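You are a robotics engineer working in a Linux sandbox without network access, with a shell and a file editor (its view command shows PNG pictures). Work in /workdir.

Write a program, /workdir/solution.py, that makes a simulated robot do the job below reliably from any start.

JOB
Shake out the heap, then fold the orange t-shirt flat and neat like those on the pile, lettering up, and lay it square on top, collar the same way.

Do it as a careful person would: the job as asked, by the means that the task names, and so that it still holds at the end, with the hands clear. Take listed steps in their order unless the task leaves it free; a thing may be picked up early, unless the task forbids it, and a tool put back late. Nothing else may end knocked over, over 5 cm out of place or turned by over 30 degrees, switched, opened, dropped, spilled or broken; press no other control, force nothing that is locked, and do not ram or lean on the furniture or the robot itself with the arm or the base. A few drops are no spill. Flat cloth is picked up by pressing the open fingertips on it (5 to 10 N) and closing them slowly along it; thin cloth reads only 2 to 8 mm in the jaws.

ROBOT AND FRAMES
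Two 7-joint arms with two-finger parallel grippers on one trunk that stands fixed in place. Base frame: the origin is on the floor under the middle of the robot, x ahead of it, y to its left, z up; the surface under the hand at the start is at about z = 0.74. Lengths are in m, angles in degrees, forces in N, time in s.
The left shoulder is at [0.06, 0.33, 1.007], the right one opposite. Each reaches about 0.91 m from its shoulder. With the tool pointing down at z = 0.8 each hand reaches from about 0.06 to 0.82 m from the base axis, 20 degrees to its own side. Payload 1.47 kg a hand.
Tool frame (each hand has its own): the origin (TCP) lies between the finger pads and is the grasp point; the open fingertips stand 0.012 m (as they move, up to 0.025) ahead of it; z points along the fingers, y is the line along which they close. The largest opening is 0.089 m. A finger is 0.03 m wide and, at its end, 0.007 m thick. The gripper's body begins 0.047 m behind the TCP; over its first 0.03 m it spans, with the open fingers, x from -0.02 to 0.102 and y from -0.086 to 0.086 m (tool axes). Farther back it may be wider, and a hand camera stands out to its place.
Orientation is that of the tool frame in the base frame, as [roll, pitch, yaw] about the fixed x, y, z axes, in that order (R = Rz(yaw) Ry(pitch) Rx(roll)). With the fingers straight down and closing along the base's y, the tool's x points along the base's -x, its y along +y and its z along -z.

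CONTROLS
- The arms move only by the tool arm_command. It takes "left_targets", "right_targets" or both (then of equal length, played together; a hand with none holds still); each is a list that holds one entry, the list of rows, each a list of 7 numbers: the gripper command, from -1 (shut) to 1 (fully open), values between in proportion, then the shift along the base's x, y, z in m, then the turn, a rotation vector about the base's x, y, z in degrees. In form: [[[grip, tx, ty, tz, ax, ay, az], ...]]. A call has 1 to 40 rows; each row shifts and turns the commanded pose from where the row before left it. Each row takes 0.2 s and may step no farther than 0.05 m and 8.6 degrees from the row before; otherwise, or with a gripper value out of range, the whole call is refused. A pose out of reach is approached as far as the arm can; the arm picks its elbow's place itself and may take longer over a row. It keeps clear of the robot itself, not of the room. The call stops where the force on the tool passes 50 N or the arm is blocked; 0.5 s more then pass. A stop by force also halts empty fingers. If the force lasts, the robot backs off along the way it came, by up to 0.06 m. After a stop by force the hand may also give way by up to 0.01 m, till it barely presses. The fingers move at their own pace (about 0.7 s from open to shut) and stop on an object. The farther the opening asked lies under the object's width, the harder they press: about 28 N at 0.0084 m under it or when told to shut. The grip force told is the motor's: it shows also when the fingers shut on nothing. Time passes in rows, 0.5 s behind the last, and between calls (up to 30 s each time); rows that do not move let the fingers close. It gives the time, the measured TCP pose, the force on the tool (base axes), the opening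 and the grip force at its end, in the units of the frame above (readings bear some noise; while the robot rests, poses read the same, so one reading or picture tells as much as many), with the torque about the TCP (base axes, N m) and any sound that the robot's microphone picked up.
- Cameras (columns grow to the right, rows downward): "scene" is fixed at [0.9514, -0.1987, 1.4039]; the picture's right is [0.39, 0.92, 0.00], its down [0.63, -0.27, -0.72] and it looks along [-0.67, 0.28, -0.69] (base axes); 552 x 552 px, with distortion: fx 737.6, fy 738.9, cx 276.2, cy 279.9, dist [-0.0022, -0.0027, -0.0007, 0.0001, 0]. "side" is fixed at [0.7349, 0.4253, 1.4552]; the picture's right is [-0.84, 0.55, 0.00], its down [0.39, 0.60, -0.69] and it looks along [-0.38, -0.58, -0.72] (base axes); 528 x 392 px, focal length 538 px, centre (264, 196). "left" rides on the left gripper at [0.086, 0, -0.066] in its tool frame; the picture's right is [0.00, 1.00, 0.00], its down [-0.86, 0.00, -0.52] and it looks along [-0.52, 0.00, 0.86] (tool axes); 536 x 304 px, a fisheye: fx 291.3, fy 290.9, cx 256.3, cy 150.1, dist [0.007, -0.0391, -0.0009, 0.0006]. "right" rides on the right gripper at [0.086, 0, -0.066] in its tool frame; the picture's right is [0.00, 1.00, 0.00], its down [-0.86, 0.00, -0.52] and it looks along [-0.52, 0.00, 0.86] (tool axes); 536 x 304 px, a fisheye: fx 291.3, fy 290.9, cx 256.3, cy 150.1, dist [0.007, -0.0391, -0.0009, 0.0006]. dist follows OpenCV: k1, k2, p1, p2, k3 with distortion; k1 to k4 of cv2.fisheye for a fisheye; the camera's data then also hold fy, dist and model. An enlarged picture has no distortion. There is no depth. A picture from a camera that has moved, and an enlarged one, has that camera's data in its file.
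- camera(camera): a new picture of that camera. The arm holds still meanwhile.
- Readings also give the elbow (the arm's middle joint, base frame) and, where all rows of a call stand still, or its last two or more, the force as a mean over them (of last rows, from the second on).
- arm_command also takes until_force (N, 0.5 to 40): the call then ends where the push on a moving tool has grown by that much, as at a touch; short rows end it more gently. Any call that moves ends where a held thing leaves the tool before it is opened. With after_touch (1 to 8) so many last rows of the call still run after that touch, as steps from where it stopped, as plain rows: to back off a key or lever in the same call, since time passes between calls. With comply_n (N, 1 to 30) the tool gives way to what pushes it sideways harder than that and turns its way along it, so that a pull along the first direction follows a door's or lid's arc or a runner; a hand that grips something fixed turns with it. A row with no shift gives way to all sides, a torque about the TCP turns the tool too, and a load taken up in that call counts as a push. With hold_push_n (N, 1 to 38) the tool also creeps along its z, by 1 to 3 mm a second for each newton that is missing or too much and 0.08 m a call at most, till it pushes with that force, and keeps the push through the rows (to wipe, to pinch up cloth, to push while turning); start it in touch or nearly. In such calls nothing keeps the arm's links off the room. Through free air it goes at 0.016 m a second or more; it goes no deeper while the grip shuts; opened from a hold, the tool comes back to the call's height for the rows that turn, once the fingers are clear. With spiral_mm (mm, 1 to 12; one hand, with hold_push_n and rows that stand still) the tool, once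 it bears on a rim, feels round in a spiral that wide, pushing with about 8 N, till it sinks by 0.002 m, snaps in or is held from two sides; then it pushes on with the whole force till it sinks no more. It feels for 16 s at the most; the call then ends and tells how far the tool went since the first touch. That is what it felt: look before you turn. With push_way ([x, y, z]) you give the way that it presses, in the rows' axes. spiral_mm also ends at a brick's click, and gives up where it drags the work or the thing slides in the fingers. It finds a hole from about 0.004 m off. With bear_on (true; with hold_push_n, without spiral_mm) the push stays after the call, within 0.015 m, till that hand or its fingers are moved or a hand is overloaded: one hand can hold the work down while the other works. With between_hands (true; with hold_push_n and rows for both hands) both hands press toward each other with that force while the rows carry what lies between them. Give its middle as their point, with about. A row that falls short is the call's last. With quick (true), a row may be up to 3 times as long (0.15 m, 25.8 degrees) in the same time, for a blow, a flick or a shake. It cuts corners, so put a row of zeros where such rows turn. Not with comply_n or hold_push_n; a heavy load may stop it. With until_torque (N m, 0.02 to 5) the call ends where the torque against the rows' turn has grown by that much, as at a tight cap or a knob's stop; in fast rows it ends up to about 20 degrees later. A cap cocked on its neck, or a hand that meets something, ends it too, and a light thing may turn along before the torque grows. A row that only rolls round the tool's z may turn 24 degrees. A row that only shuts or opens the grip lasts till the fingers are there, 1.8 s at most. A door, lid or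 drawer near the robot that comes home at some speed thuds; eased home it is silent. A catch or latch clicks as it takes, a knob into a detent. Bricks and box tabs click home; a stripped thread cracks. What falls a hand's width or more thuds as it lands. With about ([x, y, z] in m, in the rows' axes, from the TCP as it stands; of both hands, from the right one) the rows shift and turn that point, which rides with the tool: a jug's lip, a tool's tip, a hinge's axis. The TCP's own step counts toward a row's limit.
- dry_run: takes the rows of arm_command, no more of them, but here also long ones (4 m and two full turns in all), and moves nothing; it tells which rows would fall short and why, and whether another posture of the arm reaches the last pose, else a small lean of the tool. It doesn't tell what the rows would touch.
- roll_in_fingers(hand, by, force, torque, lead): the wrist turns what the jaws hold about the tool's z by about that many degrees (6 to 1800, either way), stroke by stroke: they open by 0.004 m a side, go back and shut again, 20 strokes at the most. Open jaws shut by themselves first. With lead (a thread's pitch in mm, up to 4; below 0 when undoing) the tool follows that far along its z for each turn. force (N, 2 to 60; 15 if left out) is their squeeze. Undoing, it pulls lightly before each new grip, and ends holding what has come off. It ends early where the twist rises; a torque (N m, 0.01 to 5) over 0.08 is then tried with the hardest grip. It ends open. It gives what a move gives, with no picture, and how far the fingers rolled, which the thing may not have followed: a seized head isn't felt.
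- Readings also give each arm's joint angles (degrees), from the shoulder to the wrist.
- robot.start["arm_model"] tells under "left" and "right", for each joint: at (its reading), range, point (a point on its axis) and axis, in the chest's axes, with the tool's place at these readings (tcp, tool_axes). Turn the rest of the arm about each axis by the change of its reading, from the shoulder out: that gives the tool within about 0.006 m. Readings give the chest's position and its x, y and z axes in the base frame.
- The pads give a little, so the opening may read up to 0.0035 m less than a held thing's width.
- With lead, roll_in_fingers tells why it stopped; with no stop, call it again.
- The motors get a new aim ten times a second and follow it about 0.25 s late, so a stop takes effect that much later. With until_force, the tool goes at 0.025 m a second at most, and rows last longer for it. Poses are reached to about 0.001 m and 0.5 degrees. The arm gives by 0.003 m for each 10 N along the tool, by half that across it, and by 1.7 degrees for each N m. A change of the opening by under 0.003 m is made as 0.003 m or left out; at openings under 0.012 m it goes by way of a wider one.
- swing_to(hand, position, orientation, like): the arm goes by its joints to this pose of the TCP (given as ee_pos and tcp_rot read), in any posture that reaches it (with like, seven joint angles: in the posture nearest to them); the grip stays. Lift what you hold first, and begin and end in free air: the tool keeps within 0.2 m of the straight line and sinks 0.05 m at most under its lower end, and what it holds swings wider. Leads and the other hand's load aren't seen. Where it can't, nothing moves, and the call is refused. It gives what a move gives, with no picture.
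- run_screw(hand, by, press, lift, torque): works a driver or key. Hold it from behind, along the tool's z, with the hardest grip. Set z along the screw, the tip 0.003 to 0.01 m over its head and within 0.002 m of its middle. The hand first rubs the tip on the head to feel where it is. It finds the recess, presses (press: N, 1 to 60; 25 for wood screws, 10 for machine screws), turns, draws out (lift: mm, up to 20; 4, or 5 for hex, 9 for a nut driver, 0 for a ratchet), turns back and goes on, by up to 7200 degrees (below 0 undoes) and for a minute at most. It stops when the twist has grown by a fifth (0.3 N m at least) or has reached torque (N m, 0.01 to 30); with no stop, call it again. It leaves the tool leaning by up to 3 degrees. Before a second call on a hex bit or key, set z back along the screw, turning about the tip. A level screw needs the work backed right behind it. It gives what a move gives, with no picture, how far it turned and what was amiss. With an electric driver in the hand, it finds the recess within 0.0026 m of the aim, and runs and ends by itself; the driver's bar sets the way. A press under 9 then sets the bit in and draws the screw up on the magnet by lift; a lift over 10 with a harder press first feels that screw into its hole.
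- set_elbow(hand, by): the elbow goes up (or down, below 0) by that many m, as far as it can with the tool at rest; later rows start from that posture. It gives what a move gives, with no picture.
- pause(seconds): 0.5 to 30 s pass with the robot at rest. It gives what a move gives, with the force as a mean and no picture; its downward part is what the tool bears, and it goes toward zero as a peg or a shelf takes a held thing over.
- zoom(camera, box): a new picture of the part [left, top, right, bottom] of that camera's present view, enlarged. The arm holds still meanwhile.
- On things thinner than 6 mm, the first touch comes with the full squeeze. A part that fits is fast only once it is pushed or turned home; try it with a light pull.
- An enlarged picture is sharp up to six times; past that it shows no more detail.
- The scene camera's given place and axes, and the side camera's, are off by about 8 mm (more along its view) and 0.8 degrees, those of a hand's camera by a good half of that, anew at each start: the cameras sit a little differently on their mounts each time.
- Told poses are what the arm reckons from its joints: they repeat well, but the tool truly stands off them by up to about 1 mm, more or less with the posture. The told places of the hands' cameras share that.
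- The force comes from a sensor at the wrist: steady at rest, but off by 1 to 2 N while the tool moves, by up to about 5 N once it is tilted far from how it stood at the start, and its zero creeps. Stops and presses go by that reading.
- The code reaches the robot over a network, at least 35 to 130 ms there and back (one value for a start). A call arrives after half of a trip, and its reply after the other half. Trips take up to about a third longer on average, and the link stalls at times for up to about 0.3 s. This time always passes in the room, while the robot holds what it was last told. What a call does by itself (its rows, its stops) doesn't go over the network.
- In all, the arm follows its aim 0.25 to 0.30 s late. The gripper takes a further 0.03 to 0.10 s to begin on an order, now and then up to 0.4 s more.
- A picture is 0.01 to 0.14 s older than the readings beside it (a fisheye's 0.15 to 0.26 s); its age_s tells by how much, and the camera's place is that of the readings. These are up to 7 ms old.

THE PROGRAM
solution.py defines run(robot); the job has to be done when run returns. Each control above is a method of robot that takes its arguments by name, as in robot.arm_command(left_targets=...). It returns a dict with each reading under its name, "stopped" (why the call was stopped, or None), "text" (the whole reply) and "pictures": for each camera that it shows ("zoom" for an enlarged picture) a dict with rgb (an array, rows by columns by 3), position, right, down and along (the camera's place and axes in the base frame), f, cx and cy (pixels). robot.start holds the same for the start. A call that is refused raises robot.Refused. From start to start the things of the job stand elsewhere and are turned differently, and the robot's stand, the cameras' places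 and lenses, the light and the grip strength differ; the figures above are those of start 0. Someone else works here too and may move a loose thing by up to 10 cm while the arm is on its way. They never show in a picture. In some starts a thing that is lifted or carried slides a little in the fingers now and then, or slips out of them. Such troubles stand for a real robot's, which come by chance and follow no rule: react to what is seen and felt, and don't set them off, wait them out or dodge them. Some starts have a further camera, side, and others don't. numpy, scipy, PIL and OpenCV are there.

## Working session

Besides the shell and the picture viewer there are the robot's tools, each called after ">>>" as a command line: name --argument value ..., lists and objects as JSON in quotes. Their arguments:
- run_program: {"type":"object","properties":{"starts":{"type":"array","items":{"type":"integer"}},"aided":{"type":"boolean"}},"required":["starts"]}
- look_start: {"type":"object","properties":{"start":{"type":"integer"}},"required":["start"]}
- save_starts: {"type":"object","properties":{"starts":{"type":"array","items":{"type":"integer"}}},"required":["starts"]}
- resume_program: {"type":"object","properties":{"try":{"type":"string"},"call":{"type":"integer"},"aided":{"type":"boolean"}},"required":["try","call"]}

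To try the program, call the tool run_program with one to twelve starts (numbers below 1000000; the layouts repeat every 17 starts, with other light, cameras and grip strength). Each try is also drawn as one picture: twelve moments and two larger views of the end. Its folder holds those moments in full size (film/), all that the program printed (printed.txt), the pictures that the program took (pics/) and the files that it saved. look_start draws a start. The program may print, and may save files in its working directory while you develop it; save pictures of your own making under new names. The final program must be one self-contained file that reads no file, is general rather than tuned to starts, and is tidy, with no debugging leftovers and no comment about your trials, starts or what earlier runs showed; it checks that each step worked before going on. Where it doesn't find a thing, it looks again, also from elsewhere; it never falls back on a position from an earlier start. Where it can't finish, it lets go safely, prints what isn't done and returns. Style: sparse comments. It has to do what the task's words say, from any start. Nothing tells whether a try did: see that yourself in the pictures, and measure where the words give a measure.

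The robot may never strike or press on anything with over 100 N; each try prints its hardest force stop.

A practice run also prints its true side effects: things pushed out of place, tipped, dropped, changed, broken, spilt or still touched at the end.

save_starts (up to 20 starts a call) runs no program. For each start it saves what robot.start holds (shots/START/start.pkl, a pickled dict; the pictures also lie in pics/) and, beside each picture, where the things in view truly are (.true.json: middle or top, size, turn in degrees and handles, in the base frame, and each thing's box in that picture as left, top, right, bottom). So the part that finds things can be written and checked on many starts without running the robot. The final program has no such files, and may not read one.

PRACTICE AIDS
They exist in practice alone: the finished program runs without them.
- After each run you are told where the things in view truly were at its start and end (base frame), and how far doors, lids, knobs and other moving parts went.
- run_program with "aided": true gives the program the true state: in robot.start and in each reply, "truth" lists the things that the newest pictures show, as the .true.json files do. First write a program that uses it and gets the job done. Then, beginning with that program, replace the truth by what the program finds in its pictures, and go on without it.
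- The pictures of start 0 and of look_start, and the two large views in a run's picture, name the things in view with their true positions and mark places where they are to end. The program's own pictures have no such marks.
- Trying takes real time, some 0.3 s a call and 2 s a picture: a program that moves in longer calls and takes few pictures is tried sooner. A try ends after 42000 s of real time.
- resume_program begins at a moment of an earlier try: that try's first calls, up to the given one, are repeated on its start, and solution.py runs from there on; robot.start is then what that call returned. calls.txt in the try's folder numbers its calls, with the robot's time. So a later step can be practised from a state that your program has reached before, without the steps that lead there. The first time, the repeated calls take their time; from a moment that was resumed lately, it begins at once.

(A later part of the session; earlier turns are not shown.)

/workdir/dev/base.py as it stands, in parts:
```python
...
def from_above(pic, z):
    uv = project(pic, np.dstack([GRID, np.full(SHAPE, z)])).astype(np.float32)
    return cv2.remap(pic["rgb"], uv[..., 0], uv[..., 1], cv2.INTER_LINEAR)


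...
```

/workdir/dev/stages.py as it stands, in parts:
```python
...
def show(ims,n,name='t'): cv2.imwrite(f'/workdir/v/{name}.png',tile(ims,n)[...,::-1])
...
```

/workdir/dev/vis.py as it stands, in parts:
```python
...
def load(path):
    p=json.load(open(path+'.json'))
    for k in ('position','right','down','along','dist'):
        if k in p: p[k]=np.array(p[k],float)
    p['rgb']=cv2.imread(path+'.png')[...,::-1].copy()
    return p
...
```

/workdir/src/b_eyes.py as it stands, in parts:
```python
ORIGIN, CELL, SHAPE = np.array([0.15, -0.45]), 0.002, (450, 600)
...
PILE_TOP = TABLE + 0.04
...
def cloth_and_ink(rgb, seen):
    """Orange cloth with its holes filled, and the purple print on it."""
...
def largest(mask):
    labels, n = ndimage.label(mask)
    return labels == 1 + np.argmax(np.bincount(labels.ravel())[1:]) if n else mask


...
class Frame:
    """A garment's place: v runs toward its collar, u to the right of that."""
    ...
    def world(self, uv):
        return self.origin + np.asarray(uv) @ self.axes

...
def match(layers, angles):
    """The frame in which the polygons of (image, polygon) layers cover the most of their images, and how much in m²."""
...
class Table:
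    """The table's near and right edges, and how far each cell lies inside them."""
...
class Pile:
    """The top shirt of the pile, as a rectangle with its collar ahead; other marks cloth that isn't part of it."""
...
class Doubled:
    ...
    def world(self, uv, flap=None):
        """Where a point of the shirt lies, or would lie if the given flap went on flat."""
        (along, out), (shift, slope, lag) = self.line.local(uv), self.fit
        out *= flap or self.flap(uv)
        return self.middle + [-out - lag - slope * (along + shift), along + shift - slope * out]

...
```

View /workdir/v/t.png

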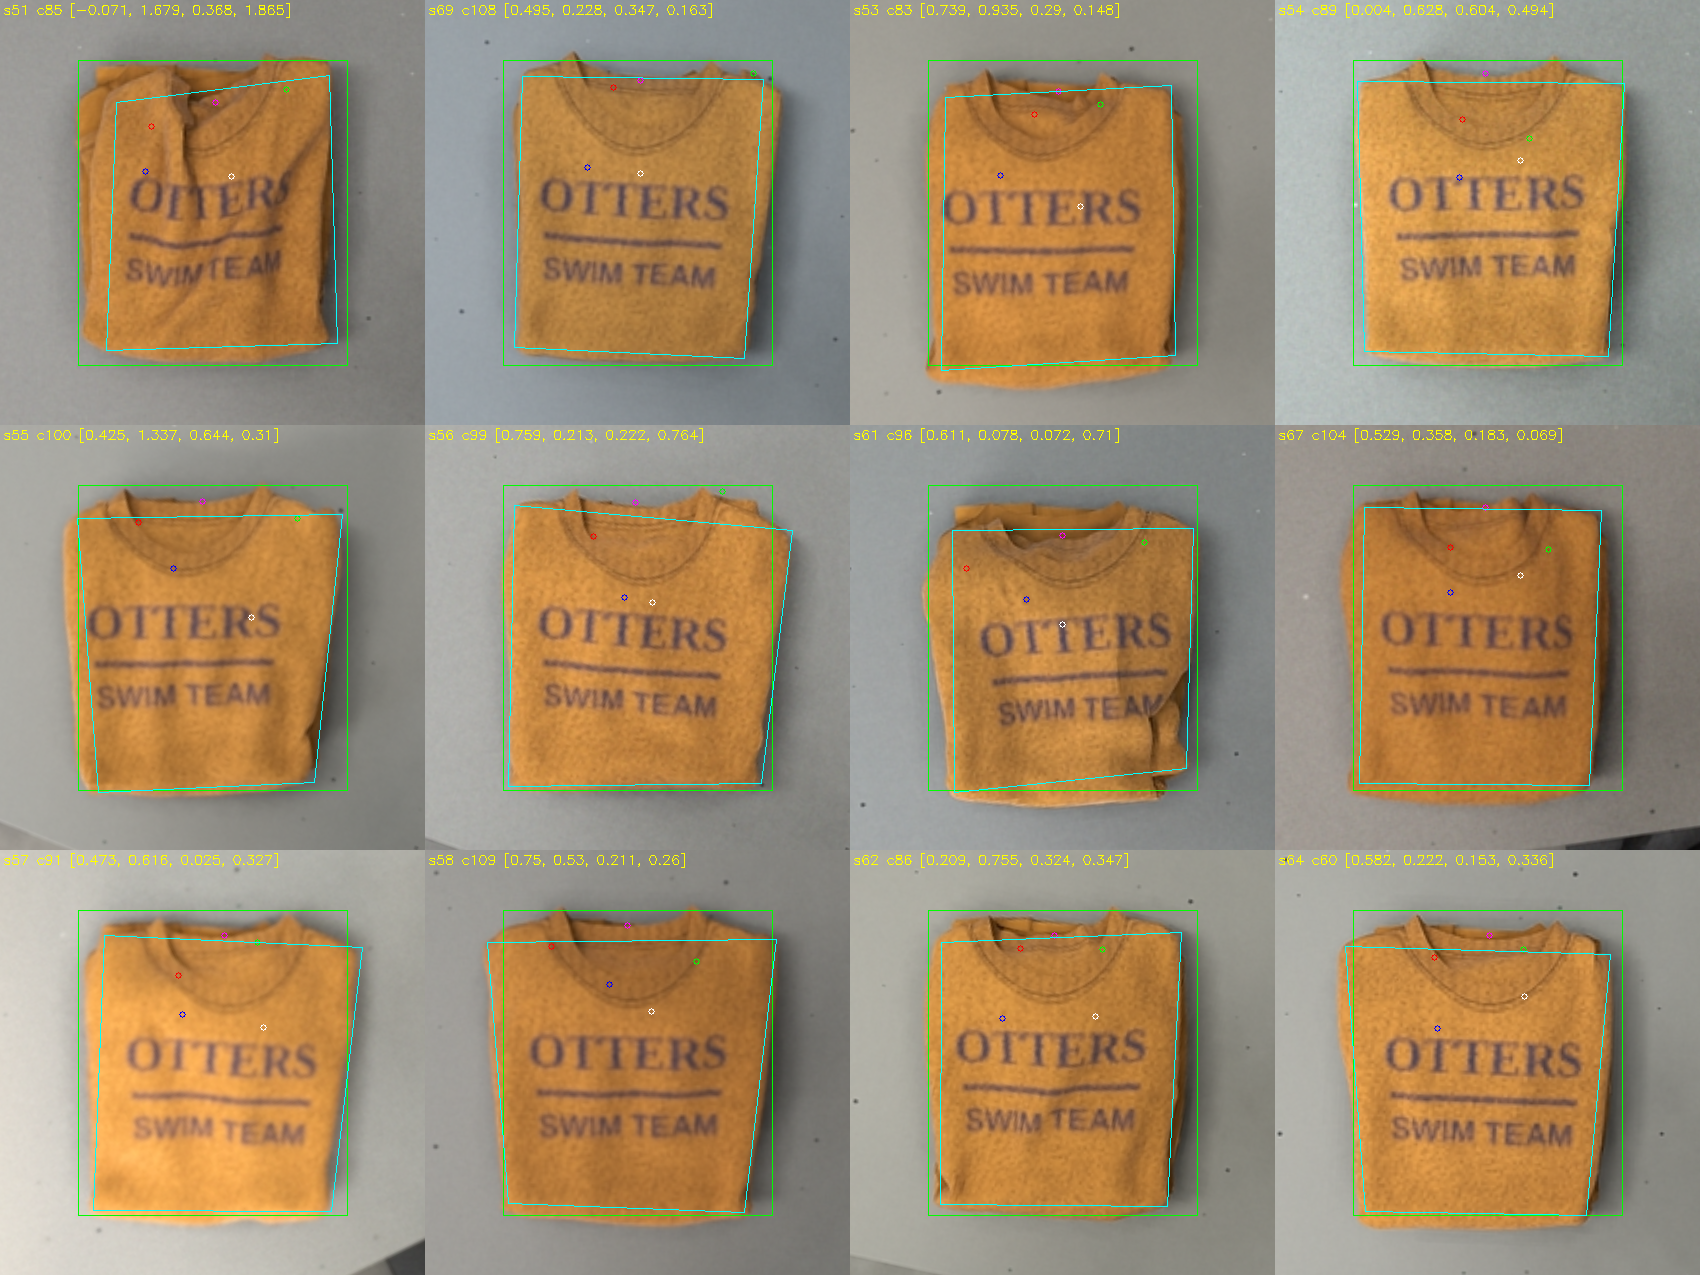

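```bash
cd /workdir; for n in 51 61 53 69; do echo "=========== $n"; awk '/^> stack/{f=1} f{print} /STACKED/{if(f)exit}' runs/022_start$n/log.txt | cut -c1-200; done
```

```text
=========== 51
> stack ('Frame', [0.558, -0.03], -90.53) ('View', 0.094, 1008)
> find_pile array
[77 t=198.8] arm_command 4 {} 
    l p=[0.441, 0.364, 1.349] w=0.0888 f=[0.4, -0.2, -0.3] q=[32, -27, -21, 85, -14, 91, 6] room 0.128
    r p=[0.639, -0.301, 1.12] w=0.0884 f=[0.2, 0.1, 0.1] q=[39, 41, -73, 55, 41, 106, -16] room 0.040 gap 0.516
[78 t=198.8] zoom left [([[0.616, 0.215, 0.745], [0.497, 0.211, 0.742], [0.613, -0.173, 0.748], [0.479, -0.16, 0.741]], [0.544, -0.254, 0.742], 0.51)]
  = Pile {'frame': ('Frame', [0.517, 0.366], 0.0), 'width': 0.208, 'length': 0.238, 'whole': np.True_, 'corners': [[0.39, 0.254], [0.644, 0.254], [0.644, 0.478], [0.39, 0.478]]}
> pinch {'left': [0.61, -0.03], 'right': [0.496, -0.029]} {'left': -0.53, 'right': -0.53}
[79 t=202.5] arm_command 9 {} 
    l p=[0.611, -0.031, 0.767] w=0.0652 f=[0.3, 0.3, 1.2] q=[38, 51, -6, 75, 6, 54, 30] room 0.100
    r p=[0.497, -0.028, 0.771] w=0.0648 f=[0.3, -1.0, 0.6] q=[110, 61, -66, 126, 83, 25, -9] room 0.040 gap 0.051
[80 t=206.3] arm_command 10 {'hold_push_n': 10} 
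    l p=[0.614, -0.032, 0.77] w=0.0076 f=[1.0, 0.3, 9.3] q=[37, 51, -6, 75, 6, 54, 30] room 0.098
    r p=[0.503, -0.027, 0.773] w=0.0084 f=[0.8, 0.0, 12.1] q=[110, 62, -66, 125, 82, 25, -9] room 0.042 gap 0.050
[81 t=212.5] arm_command 27 {} 
    l p=[0.424, 0.427, 0.822] w=0.0072 f=[2.1, -0.1, 3.5] q=[6, 0, -27, 143, 20, 43, 54] room 0.099
    r p=[0.425, 0.29, 0.819] w=0.0076 f=[2.7, -1.3, 3.9] q=[84, 50, -38, 94, 113, 46, -114] room 0.084 gap 0.155
[82 t=215.7] arm_command 6 {} 
    l p=[0.367, 0.43, 0.93] w=0.0500 f=[0.1, 0.1, 0.1] q=[0, -23, -25, 144, 4, 64, 66] room 0.102
    r p=[0.369, 0.29, 0.927] w=0.0504 f=[0.9, -2.0, 1.0] q=[94, 33, -42, 103, 101, 39, -104] room 0.033 gap 0.159
[83 t=217.5] arm_command 6 {} 
    l p=[0.367, 0.43, 0.93] w=0.0500 f=[-0.2, 0.0, 0.2] q=[0, -23, -25, 144, 4, 64, 66] room 0.102
    r p=[0.639, -0.049, 1.12] w=0.0888 f=[0.3, 0.5, 0.3] q=[58, 43, -69, 53, 45, 94, 8] room 0.032 gap 0.450
[84 t=219.2] arm_command 5 {} 
    l p=[0.44, 0.366, 1.35] w=0.0888 f=[0.4, -0.1, -0.2] q=[25, -26, -18, 85, -11, 90, 3] room 0.128
    r p=[0.639, -0.3, 1.121] w=0.0888 f=[0.3, 0.1, 0.2] q=[38, 40, -70, 56, 39, 105, -15] room 0.041 gap 0.521
[85 t=219.2] zoom left [([[0.587, 0.414, 0.788], [0.613, 0.305, 0.795], [0.551, 0.42, 0.815], [0.545, 0.351, 0.798]], [0.604, 0.362, 0.784], 0.23)]
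  = faults [-0.071, 1.679, 0.368, 1.865]
TROUBLE in stack : the shirt doesn't lie neat and square on the pile
[86 t=219.2] camera scene [([[0.587, 0.414, 0.788], [0.613, 0.305, 0.795], [0.551, 0.42, 0.815], [0.545, 0.351, 0.798]], [0.604, 0.362, 0.784], 0.23)]
[87 t=219.2] camera side [([[0.587, 0.414, 0.788], [0.613, 0.305, 0.795], [0.551, 0.42, 0.815], [0.545, 0.351, 0.798]], [0.604, 0.362, 0.784], 0.23)]
STACKED the shirt doesn't lie neat and square on the pile
=========== 61
> stack ('Frame', [0.528, -0.022], -91.923) ('View', 0.093, 1027)
> find_pile array
[87 t=208.1] arm_command 4 {} 
    l p=[0.442, 0.364, 1.35] w=0.0889 f=[-0.4, 0.2, 0.3] q=[38, -27, -24, 84, -17, 92, 8] room 0.125
    r p=[0.64, -0.3, 1.121] w=0.0889 f=[0.1, 0.7, -0.4] q=[37, 39, -68, 55, 37, 105, -15] room 0.039 gap 0.520
[88 t=208.1] zoom left [([[0.633, 0.217, 0.742], [0.448, 0.206, 0.745], [0.59, -0.16, 0.743], [0.501, -0.131, 0.76]], [0.536, -0.245, 0.742], 0.51)]
  = Pile {'frame': ('Frame', [0.526, 0.367], -5.711), 'width': 0.209, 'length': 0.234, 'whole': np.True_, 'corners': [[0.391, 0.268], [0.639, 0.243], [0.662, 0.467], [0.413, 0.492]]}
> pinch {'left': [0.58, -0.023], 'right': [0.466, -0.02]} {'left': -1.923, 'right': -1.923}
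[89 t=211.9] arm_command 9 {} 
    l p=[0.58, -0.024, 0.767] w=0.0651 f=[0.0, 0.1, 1.0] q=[43, 45, -11, 86, 10, 50, 27] room 0.120
    r p=[0.467, -0.018, 0.77] w=0.0648 f=[-0.3, 0.8, 0.5] q=[112, 52, -61, 130, 71, 16, 2] room 0.019 gap 0.050
[90 t=216.0] arm_command 10 {'hold_push_n': 10} 
    l p=[0.582, -0.026, 0.771] w=0.0088 f=[-0.1, -0.9, 10.7] q=[42, 45, -11, 86, 10, 49, 26] room 0.118
    r p=[0.472, -0.018, 0.772] w=0.0080 f=[0.1, 1.2, 10.3] q=[110, 52, -60, 129, 71, 16, 1] room 0.017 gap 0.050
[91 t=222.4] arm_command 28 {} 
    l p=[0.441, 0.439, 0.823] w=0.0077 f=[2.6, -3.3, 5.4] q=[13, 5, -35, 137, 22, 47, 46] room 0.110
    r p=[0.428, 0.302, 0.819] w=0.0059 f=[1.5, 4.0, 1.5] q=[49, 46, 13, 89, 99, 14, -123] room 0.012 gap 0.157
[92 t=226.1] arm_command 6 {} 
    l p=[0.384, 0.447, 0.93] w=0.0497 f=[0.1, 0.1, 0.0] q=[8, -19, -33, 139, 2, 65, 60] room 0.118
    r p=[0.371, 0.307, 0.928] w=0.0500 f=[0.3, 1.4, 0.0] q=[52, 30, 15, 99, 85, 11, -102] room 0.002 gap 0.160
[93 t=229.0] swing_to 0 {'hand': 'right'} 
    l p=[0.384, 0.447, 0.93] w=0.0497 f=[0.2, 0.1, 0.0] q=[8, -19, -33, 139, 2, 65, 60] room 0.118
    r p=[0.371, 0.307, 0.928] w=0.0500 f=[0.3, 1.1, 0.0] q=[106, 42, -55, 101, 108, 40, -97] room 0.060 gap 0.159
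[94 t=230.8] arm_command 6 {} 
    l p=[0.384, 0.447, 0.93] w=0.0497 f=[0.1, -0.2, 0.1] q=[8, -19, -33, 139, 2, 65, 60] room 0.118
    r p=[0.64, -0.049, 1.119] w=0.0889 f=[0.3, 1.6, -0.4] q=[58, 47, -76, 51, 51, 97, 7] room 0.028 gap 0.453
[95 t=233.3] arm_command 5 {} 
    l p=[0.439, 0.367, 1.35] w=0.0889 f=[-0.2, -0.1, -0.2] q=[31, -26, -21, 85, -14, 91, 6] room 0.128
    r p=[0.64, -0.299, 1.12] w=0.0889 f=[-0.1, 0.6, -0.4] q=[41, 43, -79, 56, 45, 106, -18] room 0.042 gap 0.513
[96 t=233.3] zoom left [([[0.593, 0.439, 0.819], [0.599, 0.295, 0.792], [0.564, 0.394, 0.794], [0.541, 0.367, 0.814]], [0.612, 0.36, 0.783], 0.25)]
  = faults [0.611, 0.078, 0.072, 0.71]
[97 t=235.9] arm_command 4 {} 
    l p=[0.44, -0.0, 1.35] w=0.0889 f=[-0.1, 0.0, 0.2] q=[39, 6, 15, 55, -25, 98, 46] room 0.038
    r p=[0.64, -0.301, 1.121] w=0.0889 f=[-0.2, 0.7, -0.4] q=[39, 44, -78, 55, 45, 108, -18] room 0.038 gap 0.175
[98 t=235.9] zoom left [([[0.593, 0.439, 0.819], [0.599, 0.295, 0.792], [0.564, 0.394, 0.794], [0.541, 0.367, 0.814]], [0.612, 0.36, 0.783], 0.25)]
[99 t=235.9] camera left [([[0.593, 0.439, 0.819], [0.599, 0.295, 0.792], [0.564, 0.394, 0.794], [0.541, 0.367, 0.814]], [0.612, 0.36, 0.783], 0.25)]
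[100 t=235.9] camera scene [([[0.593, 0.439, 0.819], [0.599, 0.295, 0.792], [0.564, 0.394, 0.794], [0.541, 0.367, 0.814]], [0.612, 0.36, 0.783], 0.25)]
[101 t=235.9] camera side [([[0.593, 0.439, 0.819], [0.599, 0.295, 0.792], [0.564, 0.394, 0.794], [0.541, 0.367, 0.814]], [0.612, 0.36, 0.783], 0.25)]
STACKED None
=========== 53
> stack ('Frame', [0.55, -0.01], -87.971) ('View', 0.096, 1086)
> find_pile array
[75 t=194.2] arm_command 4 {} 
    l p=[0.44, 0.42, 1.35] w=0.0889 f=[1.9, 0.2, -0.5] q=[32, -26, -28, 82, -14, 92, 0] room 0.120
    r p=[0.641, -0.301, 1.12] w=0.0889 f=[0.0, 0.4, 0.3] q=[38, 42, -74, 55, 42, 106, -16] room 0.039 gap 0.560
[76 t=194.2] zoom left [([[0.589, 0.225, 0.742], [0.474, 0.231, 0.742], [0.611, -0.148, 0.749], [0.491, -0.148, 0.742]], [0.553, -0.243, 0.742], 0.52)]
  = Pile {'frame': ('Frame', [0.512, 0.419], -15.255), 'width': 0.212, 'length': 0.238, 'whole': np.True_, 'corners': [[0.36, 0.343], [0.605, 0.276], [0.664, 0.495], [0.42, 0.562]]}
> pinch {'left': [0.602, -0.008], 'right': [0.488, -0.012]} {'left': 2.029, 'right': 2.029}
[77 t=198.0] arm_command 9 {} 
    l p=[0.602, -0.008, 0.766] w=0.0650 f=[0.8, -0.4, 0.8] q=[38, 47, -8, 83, 8, 50, 30] room 0.121
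    r p=[0.488, -0.01, 0.77] w=0.0650 f=[0.3, -0.3, 0.9] q=[113, 65, -68, 125, 85, 29, -10] room 0.025 gap 0.054
[78 t=202.6] arm_command 10 {'hold_push_n': 10} 
    l p=[0.606, -0.009, 0.769] w=0.0072 f=[0.5, 0.9, 9.8] q=[38, 47, -8, 82, 8, 52, 30] room 0.119
    r p=[0.494, -0.011, 0.772] w=0.0072 f=[-0.2, -2.3, 13.8] q=[112, 64, -67, 124, 86, 28, -11] room 0.029 gap 0.055
[79 t=208.3] arm_command 24 {} 
    l p=[0.438, 0.502, 0.822] w=0.0072 f=[1.7, -1.1, 1.1] q=[1, 12, -31, 129, 20, 53, 31] room 0.129
    r p=[0.406, 0.37, 0.819] w=0.0068 f=[2.4, 0.7, 3.1] q=[90, 60, -36, 77, 116, 23, -96] room 0.039 gap 0.153
[80 t=210.7] arm_command 6 {} 
    l p=[0.383, 0.517, 0.931] w=0.0502 f=[0.7, 0.2, -0.1] q=[0, -9, -33, 130, 4, 68, 40] room 0.143
    r p=[0.35, 0.385, 0.927] w=0.0498 f=[0.1, 0.2, -0.4] q=[98, 47, -38, 84, 97, 19, -78] room 0.028 gap 0.154
[81 t=212.7] arm_command 6 {} 
    l p=[0.384, 0.516, 0.931] w=0.0502 f=[0.9, 0.1, -0.2] q=[0, -9, -33, 130, 4, 68, 40] room 0.143
    r p=[0.64, -0.052, 1.12] w=0.0889 f=[0.4, 0.4, 0.9] q=[58, 43, -68, 53, 44, 93, 9] room 0.033 gap 0.439
[82 t=215.1] arm_command 4 {} 
    l p=[0.44, 0.42, 1.35] w=0.0889 f=[1.7, 0.2, -0.7] q=[17, -24, -21, 83, -6, 90, -6] room 0.122
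    r p=[0.64, -0.297, 1.119] w=0.0889 f=[0.0, 0.0, 0.8] q=[38, 39, -69, 56, 38, 104, -15] room 0.042 gap 0.539
[83 t=215.1] zoom left [([[0.599, 0.413, 0.79], [0.591, 0.36, 0.787], [0.56, 0.453, 0.812], [0.518, 0.399, 0.802]], [0.611, 0.389, 0.783], 0.25)]
  = faults [0.739, 0.935, 0.29, 0.148]
[84 t=217.6] arm_command 4 {} 
    l p=[0.44, -0.0, 1.349] w=0.0889 f=[1.9, 0.4, -0.8] q=[29, 6, 28, 55, -27, 98, 46] room 0.039
    r p=[0.639, -0.301, 1.121] w=0.0889 f=[0.1, 0.3, 0.6] q=[38, 39, -69, 56, 38, 104, -15] room 0.041 gap 0.177
[85 t=218.7] swing_to 0 {'hand': 'left'} 
    l p=[0.44, 0.001, 1.349] w=0.0889 f=[1.3, 1.0, -0.7] q=[45, 10, 10, 47, -26, 103, 44] room 0.016
    r p=[0.639, -0.301, 1.121] w=0.0889 f=[-0.1, 0.2, 0.5] q=[38, 39, -69, 56, 38, 104, -15] room 0.041 gap 0.175
[86 t=218.7] zoom left [([[0.599, 0.413, 0.79], [0.591, 0.36, 0.787], [0.56, 0.453, 0.812], [0.518, 0.399, 0.802]], [0.611, 0.389, 0.783], 0.25)]
[87 t=218.7] camera left [([[0.599, 0.413, 0.79], [0.591, 0.36, 0.787], [0.56, 0.453, 0.812], [0.518, 0.399, 0.802]], [0.611, 0.389, 0.783], 0.25)]
[88 t=218.7] camera scene [([[0.599, 0.413, 0.79], [0.591, 0.36, 0.787], [0.56, 0.453, 0.812], [0.518, 0.399, 0.802]], [0.611, 0.389, 0.783], 0.25)]
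[89 t=218.7] camera side [([[0.599, 0.413, 0.79], [0.591, 0.36, 0.787], [0.56, 0.453, 0.812], [0.518, 0.399, 0.802]], [0.611, 0.389, 0.783], 0.25)]
STACKED None
=========== 69
> stack ('Frame', [0.546, -0.004], -88.716) ('View', 0.089, 1062)
> find_pile array
[99 t=238.8] arm_command 4 {} 
    l p=[0.44, 0.408, 1.348] w=0.0888 f=[0.2, -0.6, -0.1] q=[41, -29, -30, 83, -19, 92, 4] room 0.124
    r p=[0.64, -0.3, 1.12] w=0.0888 f=[0.0, 0.0, -0.1] q=[39, 41, -74, 56, 41, 106, -16] room 0.041 gap 0.557
[100 t=238.8] zoom left [([[0.582, 0.239, 0.742], [0.478, 0.237, 0.742], [0.605, -0.146, 0.748], [0.519, -0.123, 0.741]], [0.549, -0.233, 0.742], 0.5)]
  = Pile {'frame': ('Frame', [0.511, 0.413], 5.711), 'width': 0.208, 'length': 0.231, 'whole': np.True_, 'corners': [[0.399, 0.289], [0.645, 0.313], [0.623, 0.536], [0.377, 0.512]]}
> pinch {'left': [0.598, -0.003], 'right': [0.484, -0.005]} {'left': 1.284, 'right': 1.284}
[101 t=241.7] arm_command 9 {} 
    l p=[0.598, -0.005, 0.77] w=0.0647 f=[-0.4, 0.0, 0.2] q=[44, 46, -16, 84, 14, 51, 25] room 0.123
    r p=[0.484, -0.006, 0.77] w=0.0647 f=[-0.7, -0.2, 0.5] q=[113, 63, -67, 125, 83, 27, -8] room 0.028 gap 0.047
[102 t=245.5] arm_command 10 {'hold_push_n': 10} 
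    l p=[0.601, -0.005, 0.77] w=0.0076 f=[0.6, -0.2, 9.3] q=[44, 46, -16, 84, 14, 50, 25] room 0.121
    r p=[0.489, -0.004, 0.772] w=0.0069 f=[0.4, 0.9, 12.7] q=[113, 63, -66, 124, 83, 26, -7] room 0.030 gap 0.046
[103 t=254.9] arm_command 30 {} 
    l p=[0.413, 0.466, 0.822] w=0.0069 f=[2.1, -0.2, 3.2] q=[14, 2, -42, 142, 22, 45, 52] room 0.104
    r p=[0.428, 0.327, 0.821] w=0.0059 f=[2.0, 1.0, 4.0] q=[26, 58, 44, 87, 38, 8, -92] room -0.005 gap 0.159
[104 t=257.2] arm_command 6 {} 
    l p=[0.355, 0.46, 0.93] w=0.0502 f=[-0.4, -0.4, -0.2] q=[5, -26, -34, 144, -2, 63, 71] room 0.101
    r p=[0.37, 0.321, 0.925] w=0.0495 f=[-0.2, -0.3, -0.3] q=[25, 41, 46, 99, 41, 10, -82] room -0.001 gap 0.158
[105 t=260.5] swing_to 0 {'hand': 'right'} 
    l p=[0.356, 0.461, 0.93] w=0.0502 f=[-0.3, 0.1, -0.2] q=[5, -26, -35, 144, -2, 63, 71] room 0.102
    r p=[0.37, 0.322, 0.925] w=0.0495 f=[0.1, 0.3, 0.1] q=[100, 46, -56, 95, 106, 54, -101] room 0.073 gap 0.159
[106 t=263.2] arm_command 6 {} 
    l p=[0.356, 0.46, 0.93] w=0.0502 f=[-0.2, 0.2, 0.0] q=[6, -26, -34, 144, -2, 63, 71] room 0.102
    r p=[0.64, -0.049, 1.12] w=0.0888 f=[-0.2, 0.2, -0.2] q=[60, 49, -82, 52, 56, 98, 6] room 0.031 gap 0.461
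[107 t=265.0] arm_command 5 {} 
    l p=[0.44, 0.411, 1.35] w=0.0888 f=[-0.2, -0.8, -0.3] q=[35, -27, -28, 83, -16, 92, 2] room 0.122
    r p=[0.639, -0.301, 1.12] w=0.0888 f=[0.0, 0.1, 0.2] q=[40, 45, -81, 55, 48, 109, -18] room 0.038 gap 0.556
[108 t=265.0] zoom left [([[0.61, 0.441, 0.789], [0.633, 0.331, 0.788], [0.544, 0.455, 0.797], [0.544, 0.412, 0.792]], [0.618, 0.42, 0.787], 0.26)]
  = faults [0.495, 0.228, 0.347, 0.163]
[109 t=267.4] arm_command 4 {} 
    l p=[0.44, 0.002, 1.349] w=0.0888 f=[-0.2, 0.1, 0.0] q=[44, 5, 10, 56, -24, 97, 46] room 0.041
    r p=[0.641, -0.299, 1.12] w=0.0888 f=[0.2, -0.5, 0.3] q=[39, 45, -81, 54, 48, 109, -18] room 0.035 gap 0.175
[110 t=267.4] zoom left [([[0.61, 0.441, 0.789], [0.633, 0.331, 0.788], [0.544, 0.455, 0.797], [0.544, 0.412, 0.792]], [0.618, 0.42, 0.787], 0.26)]
[111 t=267.4] camera left [([[0.61, 0.441, 0.789], [0.633, 0.331, 0.788], [0.544, 0.455, 0.797], [0.544, 0.412, 0.792]], [0.618, 0.42, 0.787], 0.26)]
[112 t=267.4] camera scene [([[0.61, 0.441, 0.789], [0.633, 0.331, 0.788], [0.544, 0.455, 0.797], [0.544, 0.412, 0.792]], [0.618, 0.42, 0.787], 0.26)]
[113 t=267.4] camera side [([[0.61, 0.441, 0.789], [0.633, 0.331, 0.788], [0.544, 0.455, 0.797], [0.544, 0.412, 0.792]], [0.618, 0.42, 0.787], 0.26)]
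STACKED None
```

```bash
cd /workdir; cat dev/states.py dev/sides.py dev/stages.py
```

```text
"""states.py RUN COLS STEP starts: top views taken right after a step"""
import sys; sys.path.insert(0,'/workdir/dev')
from stages import *
ims=[]
for n in sys.argv[4:]:
    calls,dump,pics,log=load(sys.argv[1],n); stage={}; cur=''
    for line in log.splitlines():
        if line.startswith('> ') and line.split()[1] in ('take_lowest','spread','fold_side','stack','lay_doubled','recover','pick_up'): cur=line.split()[1]
        m=re.match(r'\[(\d+) ',line)
        if m: stage[int(m[1])]=cur
    for k,p,t in pics:
        if stage[k] not in sys.argv[3].split(',') or abs(p['position'][1])>0.1: continue
        im,to=top(p,0.744,x=(0.22,0.88),res=float(os.environ.get('R',0.0022)),truth=t,label=f's{n} c{k}')
        P,W=pinches(calls,k)
        for q,w in zip(P,W): cv2.drawMarker(im,to(q),(0,255,255),0,8,1); cv2.putText(im,'%.1f'%(w*1000),to(q),0,0.4,(0,255,255),1)
        ims.append(im)
show(ims,int(sys.argv[2]))
"""sides.py RUN starts: crops of scene/side pictures round the pile, at the start and after stacking"""
import sys; sys.path.insert(0,'/workdir/dev')
from packets import *
import vis
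ims=[]
for n in sys.argv[2:]:
    calls,dump,pics,log=load(sys.argv[1],n); fr=frame_of(n)
    m=re.search(r'\[(\d+) [^\n]*\nSTACKED',log)
    ks=[int(m[1])-1,int(m[1])] if m else []
    for k,name,kw,p,t in dump:
        if k in ks and name=='camera':
            c=kw['camera']; p=p[c]; u,v=project(p,[*fr.origin,0.78]); H,W=p['rgb'].shape[:2]
            if not (20<u<W-20 and 20<v<H-20): continue
            for img in (vis.load(f'/workdir/runs/{sys.argv[1]}_start{n}/pics/000_{c}')['rgb'],p['rgb']):
                im=cv2.resize(cv2.getRectSubPix(img,(260,200),(float(u),float(v))),None,fx=1.7,fy=1.7,interpolation=cv2.INTER_CUBIC)
                cv2.putText(im,f's{n} {c}',(3,14),0,0.45,(255,255,0),1); ims.append(im)
show(ims,4)
"""stages.py RUN starts... : top views of all zoom pictures after the first"""
import sys,pickle,os,re
sys.path.insert(0,'/workdir/dev'); sys.path.insert(0,'/workdir')
import numpy as np, cv2
exec(open('/workdir/src/a_arms.py').read()+open('/workdir/src/b_eyes.py').read())
def load(run,n):
    d=f'/workdir/runs/{run}_start{n}'
    calls,dump,start=pickle.load(open(d+'/dump.pkl','rb'))
    log=open(d+'/log.txt').read()
    m=re.findall(r'= offset \[\s*(\S+)\s+(\S+?)\s*\]',log)
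    off=np.array([float(x) for x in m[0]]) if m else np.zeros(2)
    pics=[]
    for k,name,kw,p,truth in dump:
        if name=='zoom':
            p=p['zoom']; pics.append((k,{**p,'position':np.array(p['position'])-[*off,0]},truth))
    return calls,dump,pics,log
def top(pic,z,x=(0.2,0.9),y=(-0.35,0.35),res=0.002,truth=None,label='',grid=False):
    X,Y=np.meshgrid(np.arange(x[1],x[0],-res),np.arange(y[1],y[0],-res),indexing='ij')
    im=lookup(pic,pic['rgb'],np.dstack([X,Y,X*0+z])).copy()
    to=lambda p:(int(round((y[1]-p[1])/res)),int(round((x[1]-p[0])/res)))
    for u in truth or []:
        if u['name']=='orange t-shirt':
            for i,c in enumerate(u['own_corners']): cv2.circle(im,to(c),3,[(255,0,0),(0,255,0),(0,0,255),(255,255,255)][i],1)
    cv2.putText(im,label,(3,14),0,0.45,(255,255,0),1)
    return im,to
def tile(ims,n):
    h=max(i.shape[0] for i in ims); w=max(i.shape[1] for i in ims)
    out=np.zeros((-(-len(ims)//n)*h,n*w,3),np.uint8)
    for k,i in enumerate(ims): out[k//n*h:k//n*h+i.shape[0],k%n*w:k%n*w+i.shape[1]]=i
    return out
def show(ims,n,name='t'): cv2.imwrite(f'/workdir/v/{name}.png',tile(ims,n)[...,::-1])
def pinches(calls,k):
    for name,kw,r in calls[k:]:
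        if name=='zoom' and 0: return []
        if 'hold_push_n' in kw: return [r[h+'_ee_pos'] for h in HANDS if h+'_targets' in kw],[r[h+'_width'] for h in HANDS if h+'_targets' in kw]
    return [],[]
if __name__=='__main__':
    ims=[]
    for n in sys.argv[3:]:
        calls,dump,pics,log=load(sys.argv[1],n)
        for k,p,t in pics[3:]:
            if abs(p['position'][1])>0.1: continue
            tr=[u for u in t or [] if u['name']=='orange t-shirt']
            if tr and tr[0].get('lies_open',1)<0.3: continue
            im,to=top(p,0.744,res=0.0022,truth=t,label=f's{n} c{k}')
            P,W=pinches(calls,k)
            for q,w in zip(P,W): cv2.drawMarker(im,to(q),(0,255,255),0,8,1); cv2.putText(im,'%.1f'%(w*1000),to(q),0,0.4,(0,255,255),1)
            ims.append(im)
    show(ims,int(sys.argv[2]))
```

```bash
cd /workdir; R=0.0017 python dev/states.py 022 4 fold_side 51 61 55 53 58; grep -E '= (first_fold|second_fold|Flat|middle|edge)' runs/022_start55/log.txt | cut -c1-220
```

```text
  = Flat {'view': ('View', 0.147, 981), 'frame': ('Frame', [0.495, 0.192], -93.0), 'letters': [[-0.079, 0.299], [0.06, 0.373]], 'open': {1: np.False_, -1: np.True_}, 'collar': -0.007}
  = edge [0.015, -0.185]
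  = first_fold [-0.11, -0.1]
  = Flat {'view': ('View', 0.131, 1117), 'frame': ('Frame', [0.56, 0.202], -88.5), 'letters': [[-0.073, 0.297], [0.071, 0.373]], 'open': {1: np.True_, -1: np.False_}, 'collar': 0.0}
  = edge [0.012, -0.101]
  = edge [0.019, 0.166]
  = first_fold [0.093, 0.093]
  = second_fold [0.095, 0.1]
  = Flat {'view': ('View', 0.092, 986), 'frame': ('Frame', [0.56, 0.206], -91.5), 'letters': [[-0.08, 0.307], [0.063, 0.381]], 'open': {1: np.False_, -1: np.False_}, 'collar': 0.0}
  = edge [-0.047, 0.107]
  = edge [0.04, -0.11]
  = middle ('Frame', [0.556, -0.031], -91.305)
```

View /workdir/v/t.png

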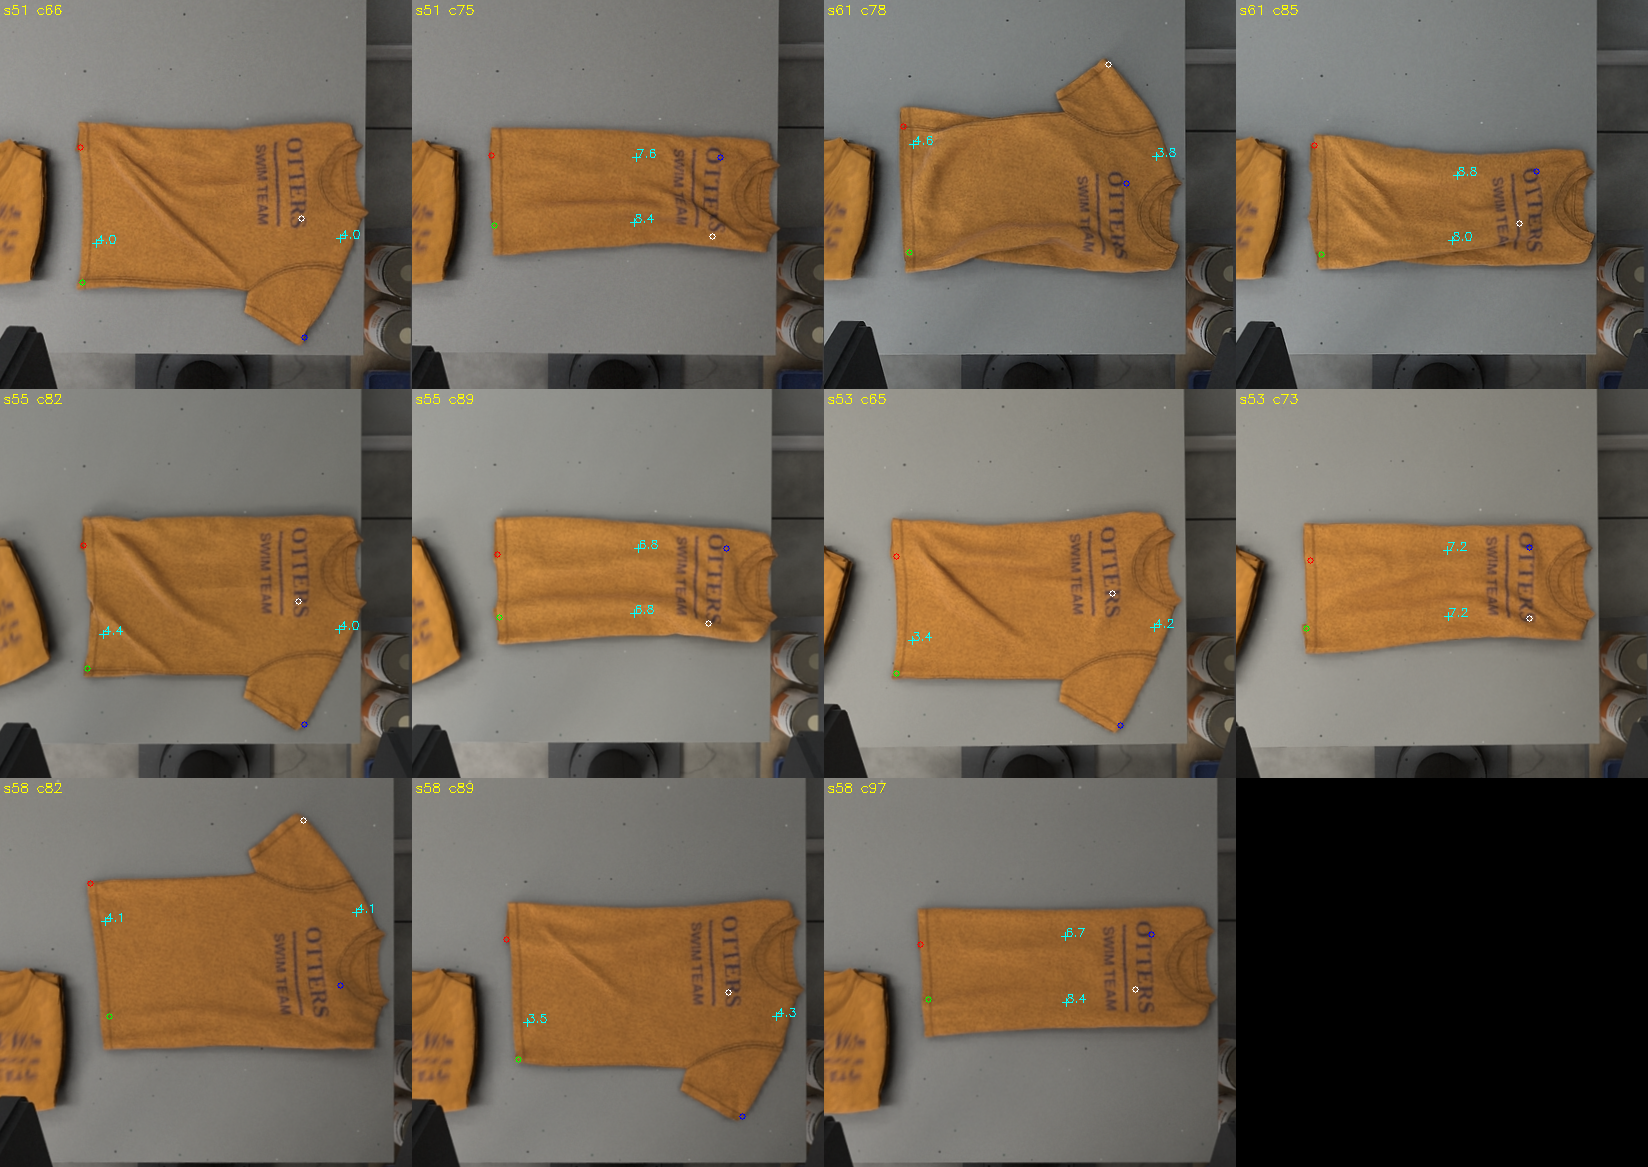

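```bash
cd /workdir; ls runs | awk -F_ '{print $1}' | uniq -c | tr '\n' ' '; ls runs/01[2-5]_*/dump.pkl | tr '\n' ' '; cat > dev/collect.py <<'EOF'
"""collect.py: cache of top pictures by stage -> /workdir/dev/cache.pkl"""
import sys; sys.path.insert(0,'/workdir/dev')
from packets import *
out=[]
for run in sys.argv[1:]:
    for d in sorted(glob.glob(f'/workdir/runs/{run}_start*/dump.pkl')):
        n=int(re.search(r'start(\d+)',d)[1])
        calls,dump,pics,log=load(run,n)
        lines=log.splitlines(); cur=''; info={}; k=None
        for line in lines:
            if line.startswith('> ') and line.split()[1] in ('take_lowest','spread','fold_side','stack','lay_doubled','recover','pick_up'):
                cur=line.split()[1]
            m=re.match(r'\[(\d+) t=\S+ zoom',line)
            if m: k=int(m[1]); info[k]={'after':cur,'lines':[]}
            elif k and not line.startswith(('[','    ')): info[k]['lines'].append(line)
        table=None
        for k,p,t in pics:
            L=info[k]['lines']
            if any('= Table' in l for l in L): table=Table(p)
            if any('= Pile' in l for l in L):
                pile=possible_=None
                try: pile=Pile(p,table,np.zeros(SHAPE,bool)) if 'pile0' not in info else info['pile0']
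                except Trouble: pass
                info['pile0']=pile
            kind='packet' if any('= faults' in l for l in L) else info[k]['after'] if any('= Flat' in l for l in L) else None
            if kind: out.append(dict(run=run,n=n,k=k,kind=kind,pic=p,truth=t,lines=L,table=table,pile=info.get('pile0')))
for o in out:
    o['table']=dict(vars(o['table'])); o['table']['inset']=o['table']['inset'].astype(np.float16)
    o['pile']={**vars(o['pile']),'frame':(o['pile'].frame.origin,o['pile'].frame.angle)}
pickle.dump(out,open('/tmp/cache.pkl','wb'))
import collections; print(collections.Counter((o['run'],o['kind']) for o in out), out[0]['pic']['rgb'].shape)
EOF
python dev/collect.py 015 022
```

```text
      1 002       3 003      12 004       1 005       1 006      12 007      12 008      12 009      12 010      12 011      12 012      12 013      12 014      12 015       1 016       1 017       1 018       1 019       1 020       6 021      12 022 runs/012_start17/dump.pkl runs/012_start18/dump.pkl runs/012_start19/dump.pkl runs/012_start20/dump.pkl runs/012_start22/dump.pkl runs/012_start23/dump.pkl runs/012_start26/dump.pkl runs/012_start27/dump.pkl runs/012_start29/dump.pkl runs/012_start30/dump.pkl runs/012_start32/dump.pkl runs/012_start33/dump.pkl runs/013_start0/dump.pkl runs/013_start1/dump.pkl runs/013_start10/dump.pkl runs/013_start11/dump.pkl runs/013_start12/dump.pkl runs/013_start13/dump.pkl runs/013_start15/dump.pkl runs/013_start2/dump.pkl runs/013_start3/dump.pkl runs/013_start4/dump.pkl runs/013_start5/dump.pkl runs/013_start7/dump.pkl runs/014_start0/dump.pkl runs/014_start1/dump.pkl runs/014_start10/dump.pkl runs/014_start13/dump.pkl runs/014_start15/dump.pkl runs/014_start18/dump.pkl runs/014_start2/dump.pkl runs/014_start21/dump.pkl runs/014_start3/dump.pkl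 runs/014_start35/dump.pkl runs/014_start4/dump.pkl runs/014_start5/dump.pkl runs/015_start34/dump.pkl runs/015_start36/dump.pkl runs/015_start37/dump.pkl runs/015_start38/dump.pkl runs/015_start39/dump.pkl runs/015_start40/dump.pkl runs/015_start42/dump.pkl runs/015_start44/dump.pkl runs/015_start46/dump.pkl runs/015_start49/dump.pkl runs/015_start50/dump.pkl runs/015_start52/dump.pkl Counter({('015', 'fold_side'): 27, ('022', 'fold_side'): 25, ('015', 'spread'): 12, ('022', 'spread'): 12, ('022', 'packet'): 12, ('015', 'packet'): 11}) (536, 536, 3)
```

```bash
cd /workdir; cat > dev/cached.py <<'EOF'
import sys; sys.path.insert(0,'/workdir/dev')
from packets import *
def cached():
    out=pickle.load(open('/tmp/cache.pkl','rb'))
    for o in out:
        t=Table.__new__(Table); t.__dict__.update(o['table']); t.inset=t.inset.astype(float); o['table']=t
        p=Pile.__new__(Pile); p.__dict__.update(o['pile']); p.frame=Frame(*p.frame); o['pile']=p
        o['name']='%s s%d c%d'%(o['run'],o['n'],o['k'])
    return out
def crop(im,fr,u=(-0.13,0.13),v=(-0.14,0.14),res=0.001):
    V,U=np.meshgrid(np.arange(v[1],v[0],-res),np.arange(u[0],u[1],res),indexing='ij')
    c=((fr.world(np.dstack([U,V]))-ORIGIN)/CELL).astype(np.float32)
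    return cv2.remap(im,c[...,1],c[...,0],cv2.INTER_LINEAR)
EOF
cat > /tmp/w1.py <<'EOF'
import sys; sys.path.insert(0,'/workdir/dev')
from cached import *
def relief(rgb,cloth,ink):
    plain=(ndimage.binary_erosion(cloth,iterations=3)&~ndimage.binary_dilation(ink,iterations=2)).astype(np.float32)
    shade=np.log(rgb[...,:2].sum(-1,dtype=np.float32)+8)*plain
    fine,coarse=(cv2.GaussianBlur(shade,(0,0),s)/(cv2.GaussianBlur(plain,(0,0),s)+1e-6) for s in (1.2,4))
    return (fine-coarse)*plain
ims=[]
for o in cached():
    if o['kind']!='packet': continue
    rgb,seen=from_above(o['pic'],PILE_TOP+0.02)
    cloth,ink=cloth_and_ink(rgb,seen&(o['table'].inset>-0.02))
    r=relief(rgb,largest(cloth),ink)
    a=crop(rgb,o['pile'].frame,res=0.0013); b=crop(np.clip(128+r*1000,0,255).astype(np.uint8),o['pile'].frame,res=0.0013)
    im=np.hstack([a,np.dstack([b]*3)]); cv2.putText(im,o['name'],(3,14),0,0.45,(255,255,0),1); ims.append(im)
show(ims,4)
EOF
python /tmp/w1.py
```

```text
(no output)
```

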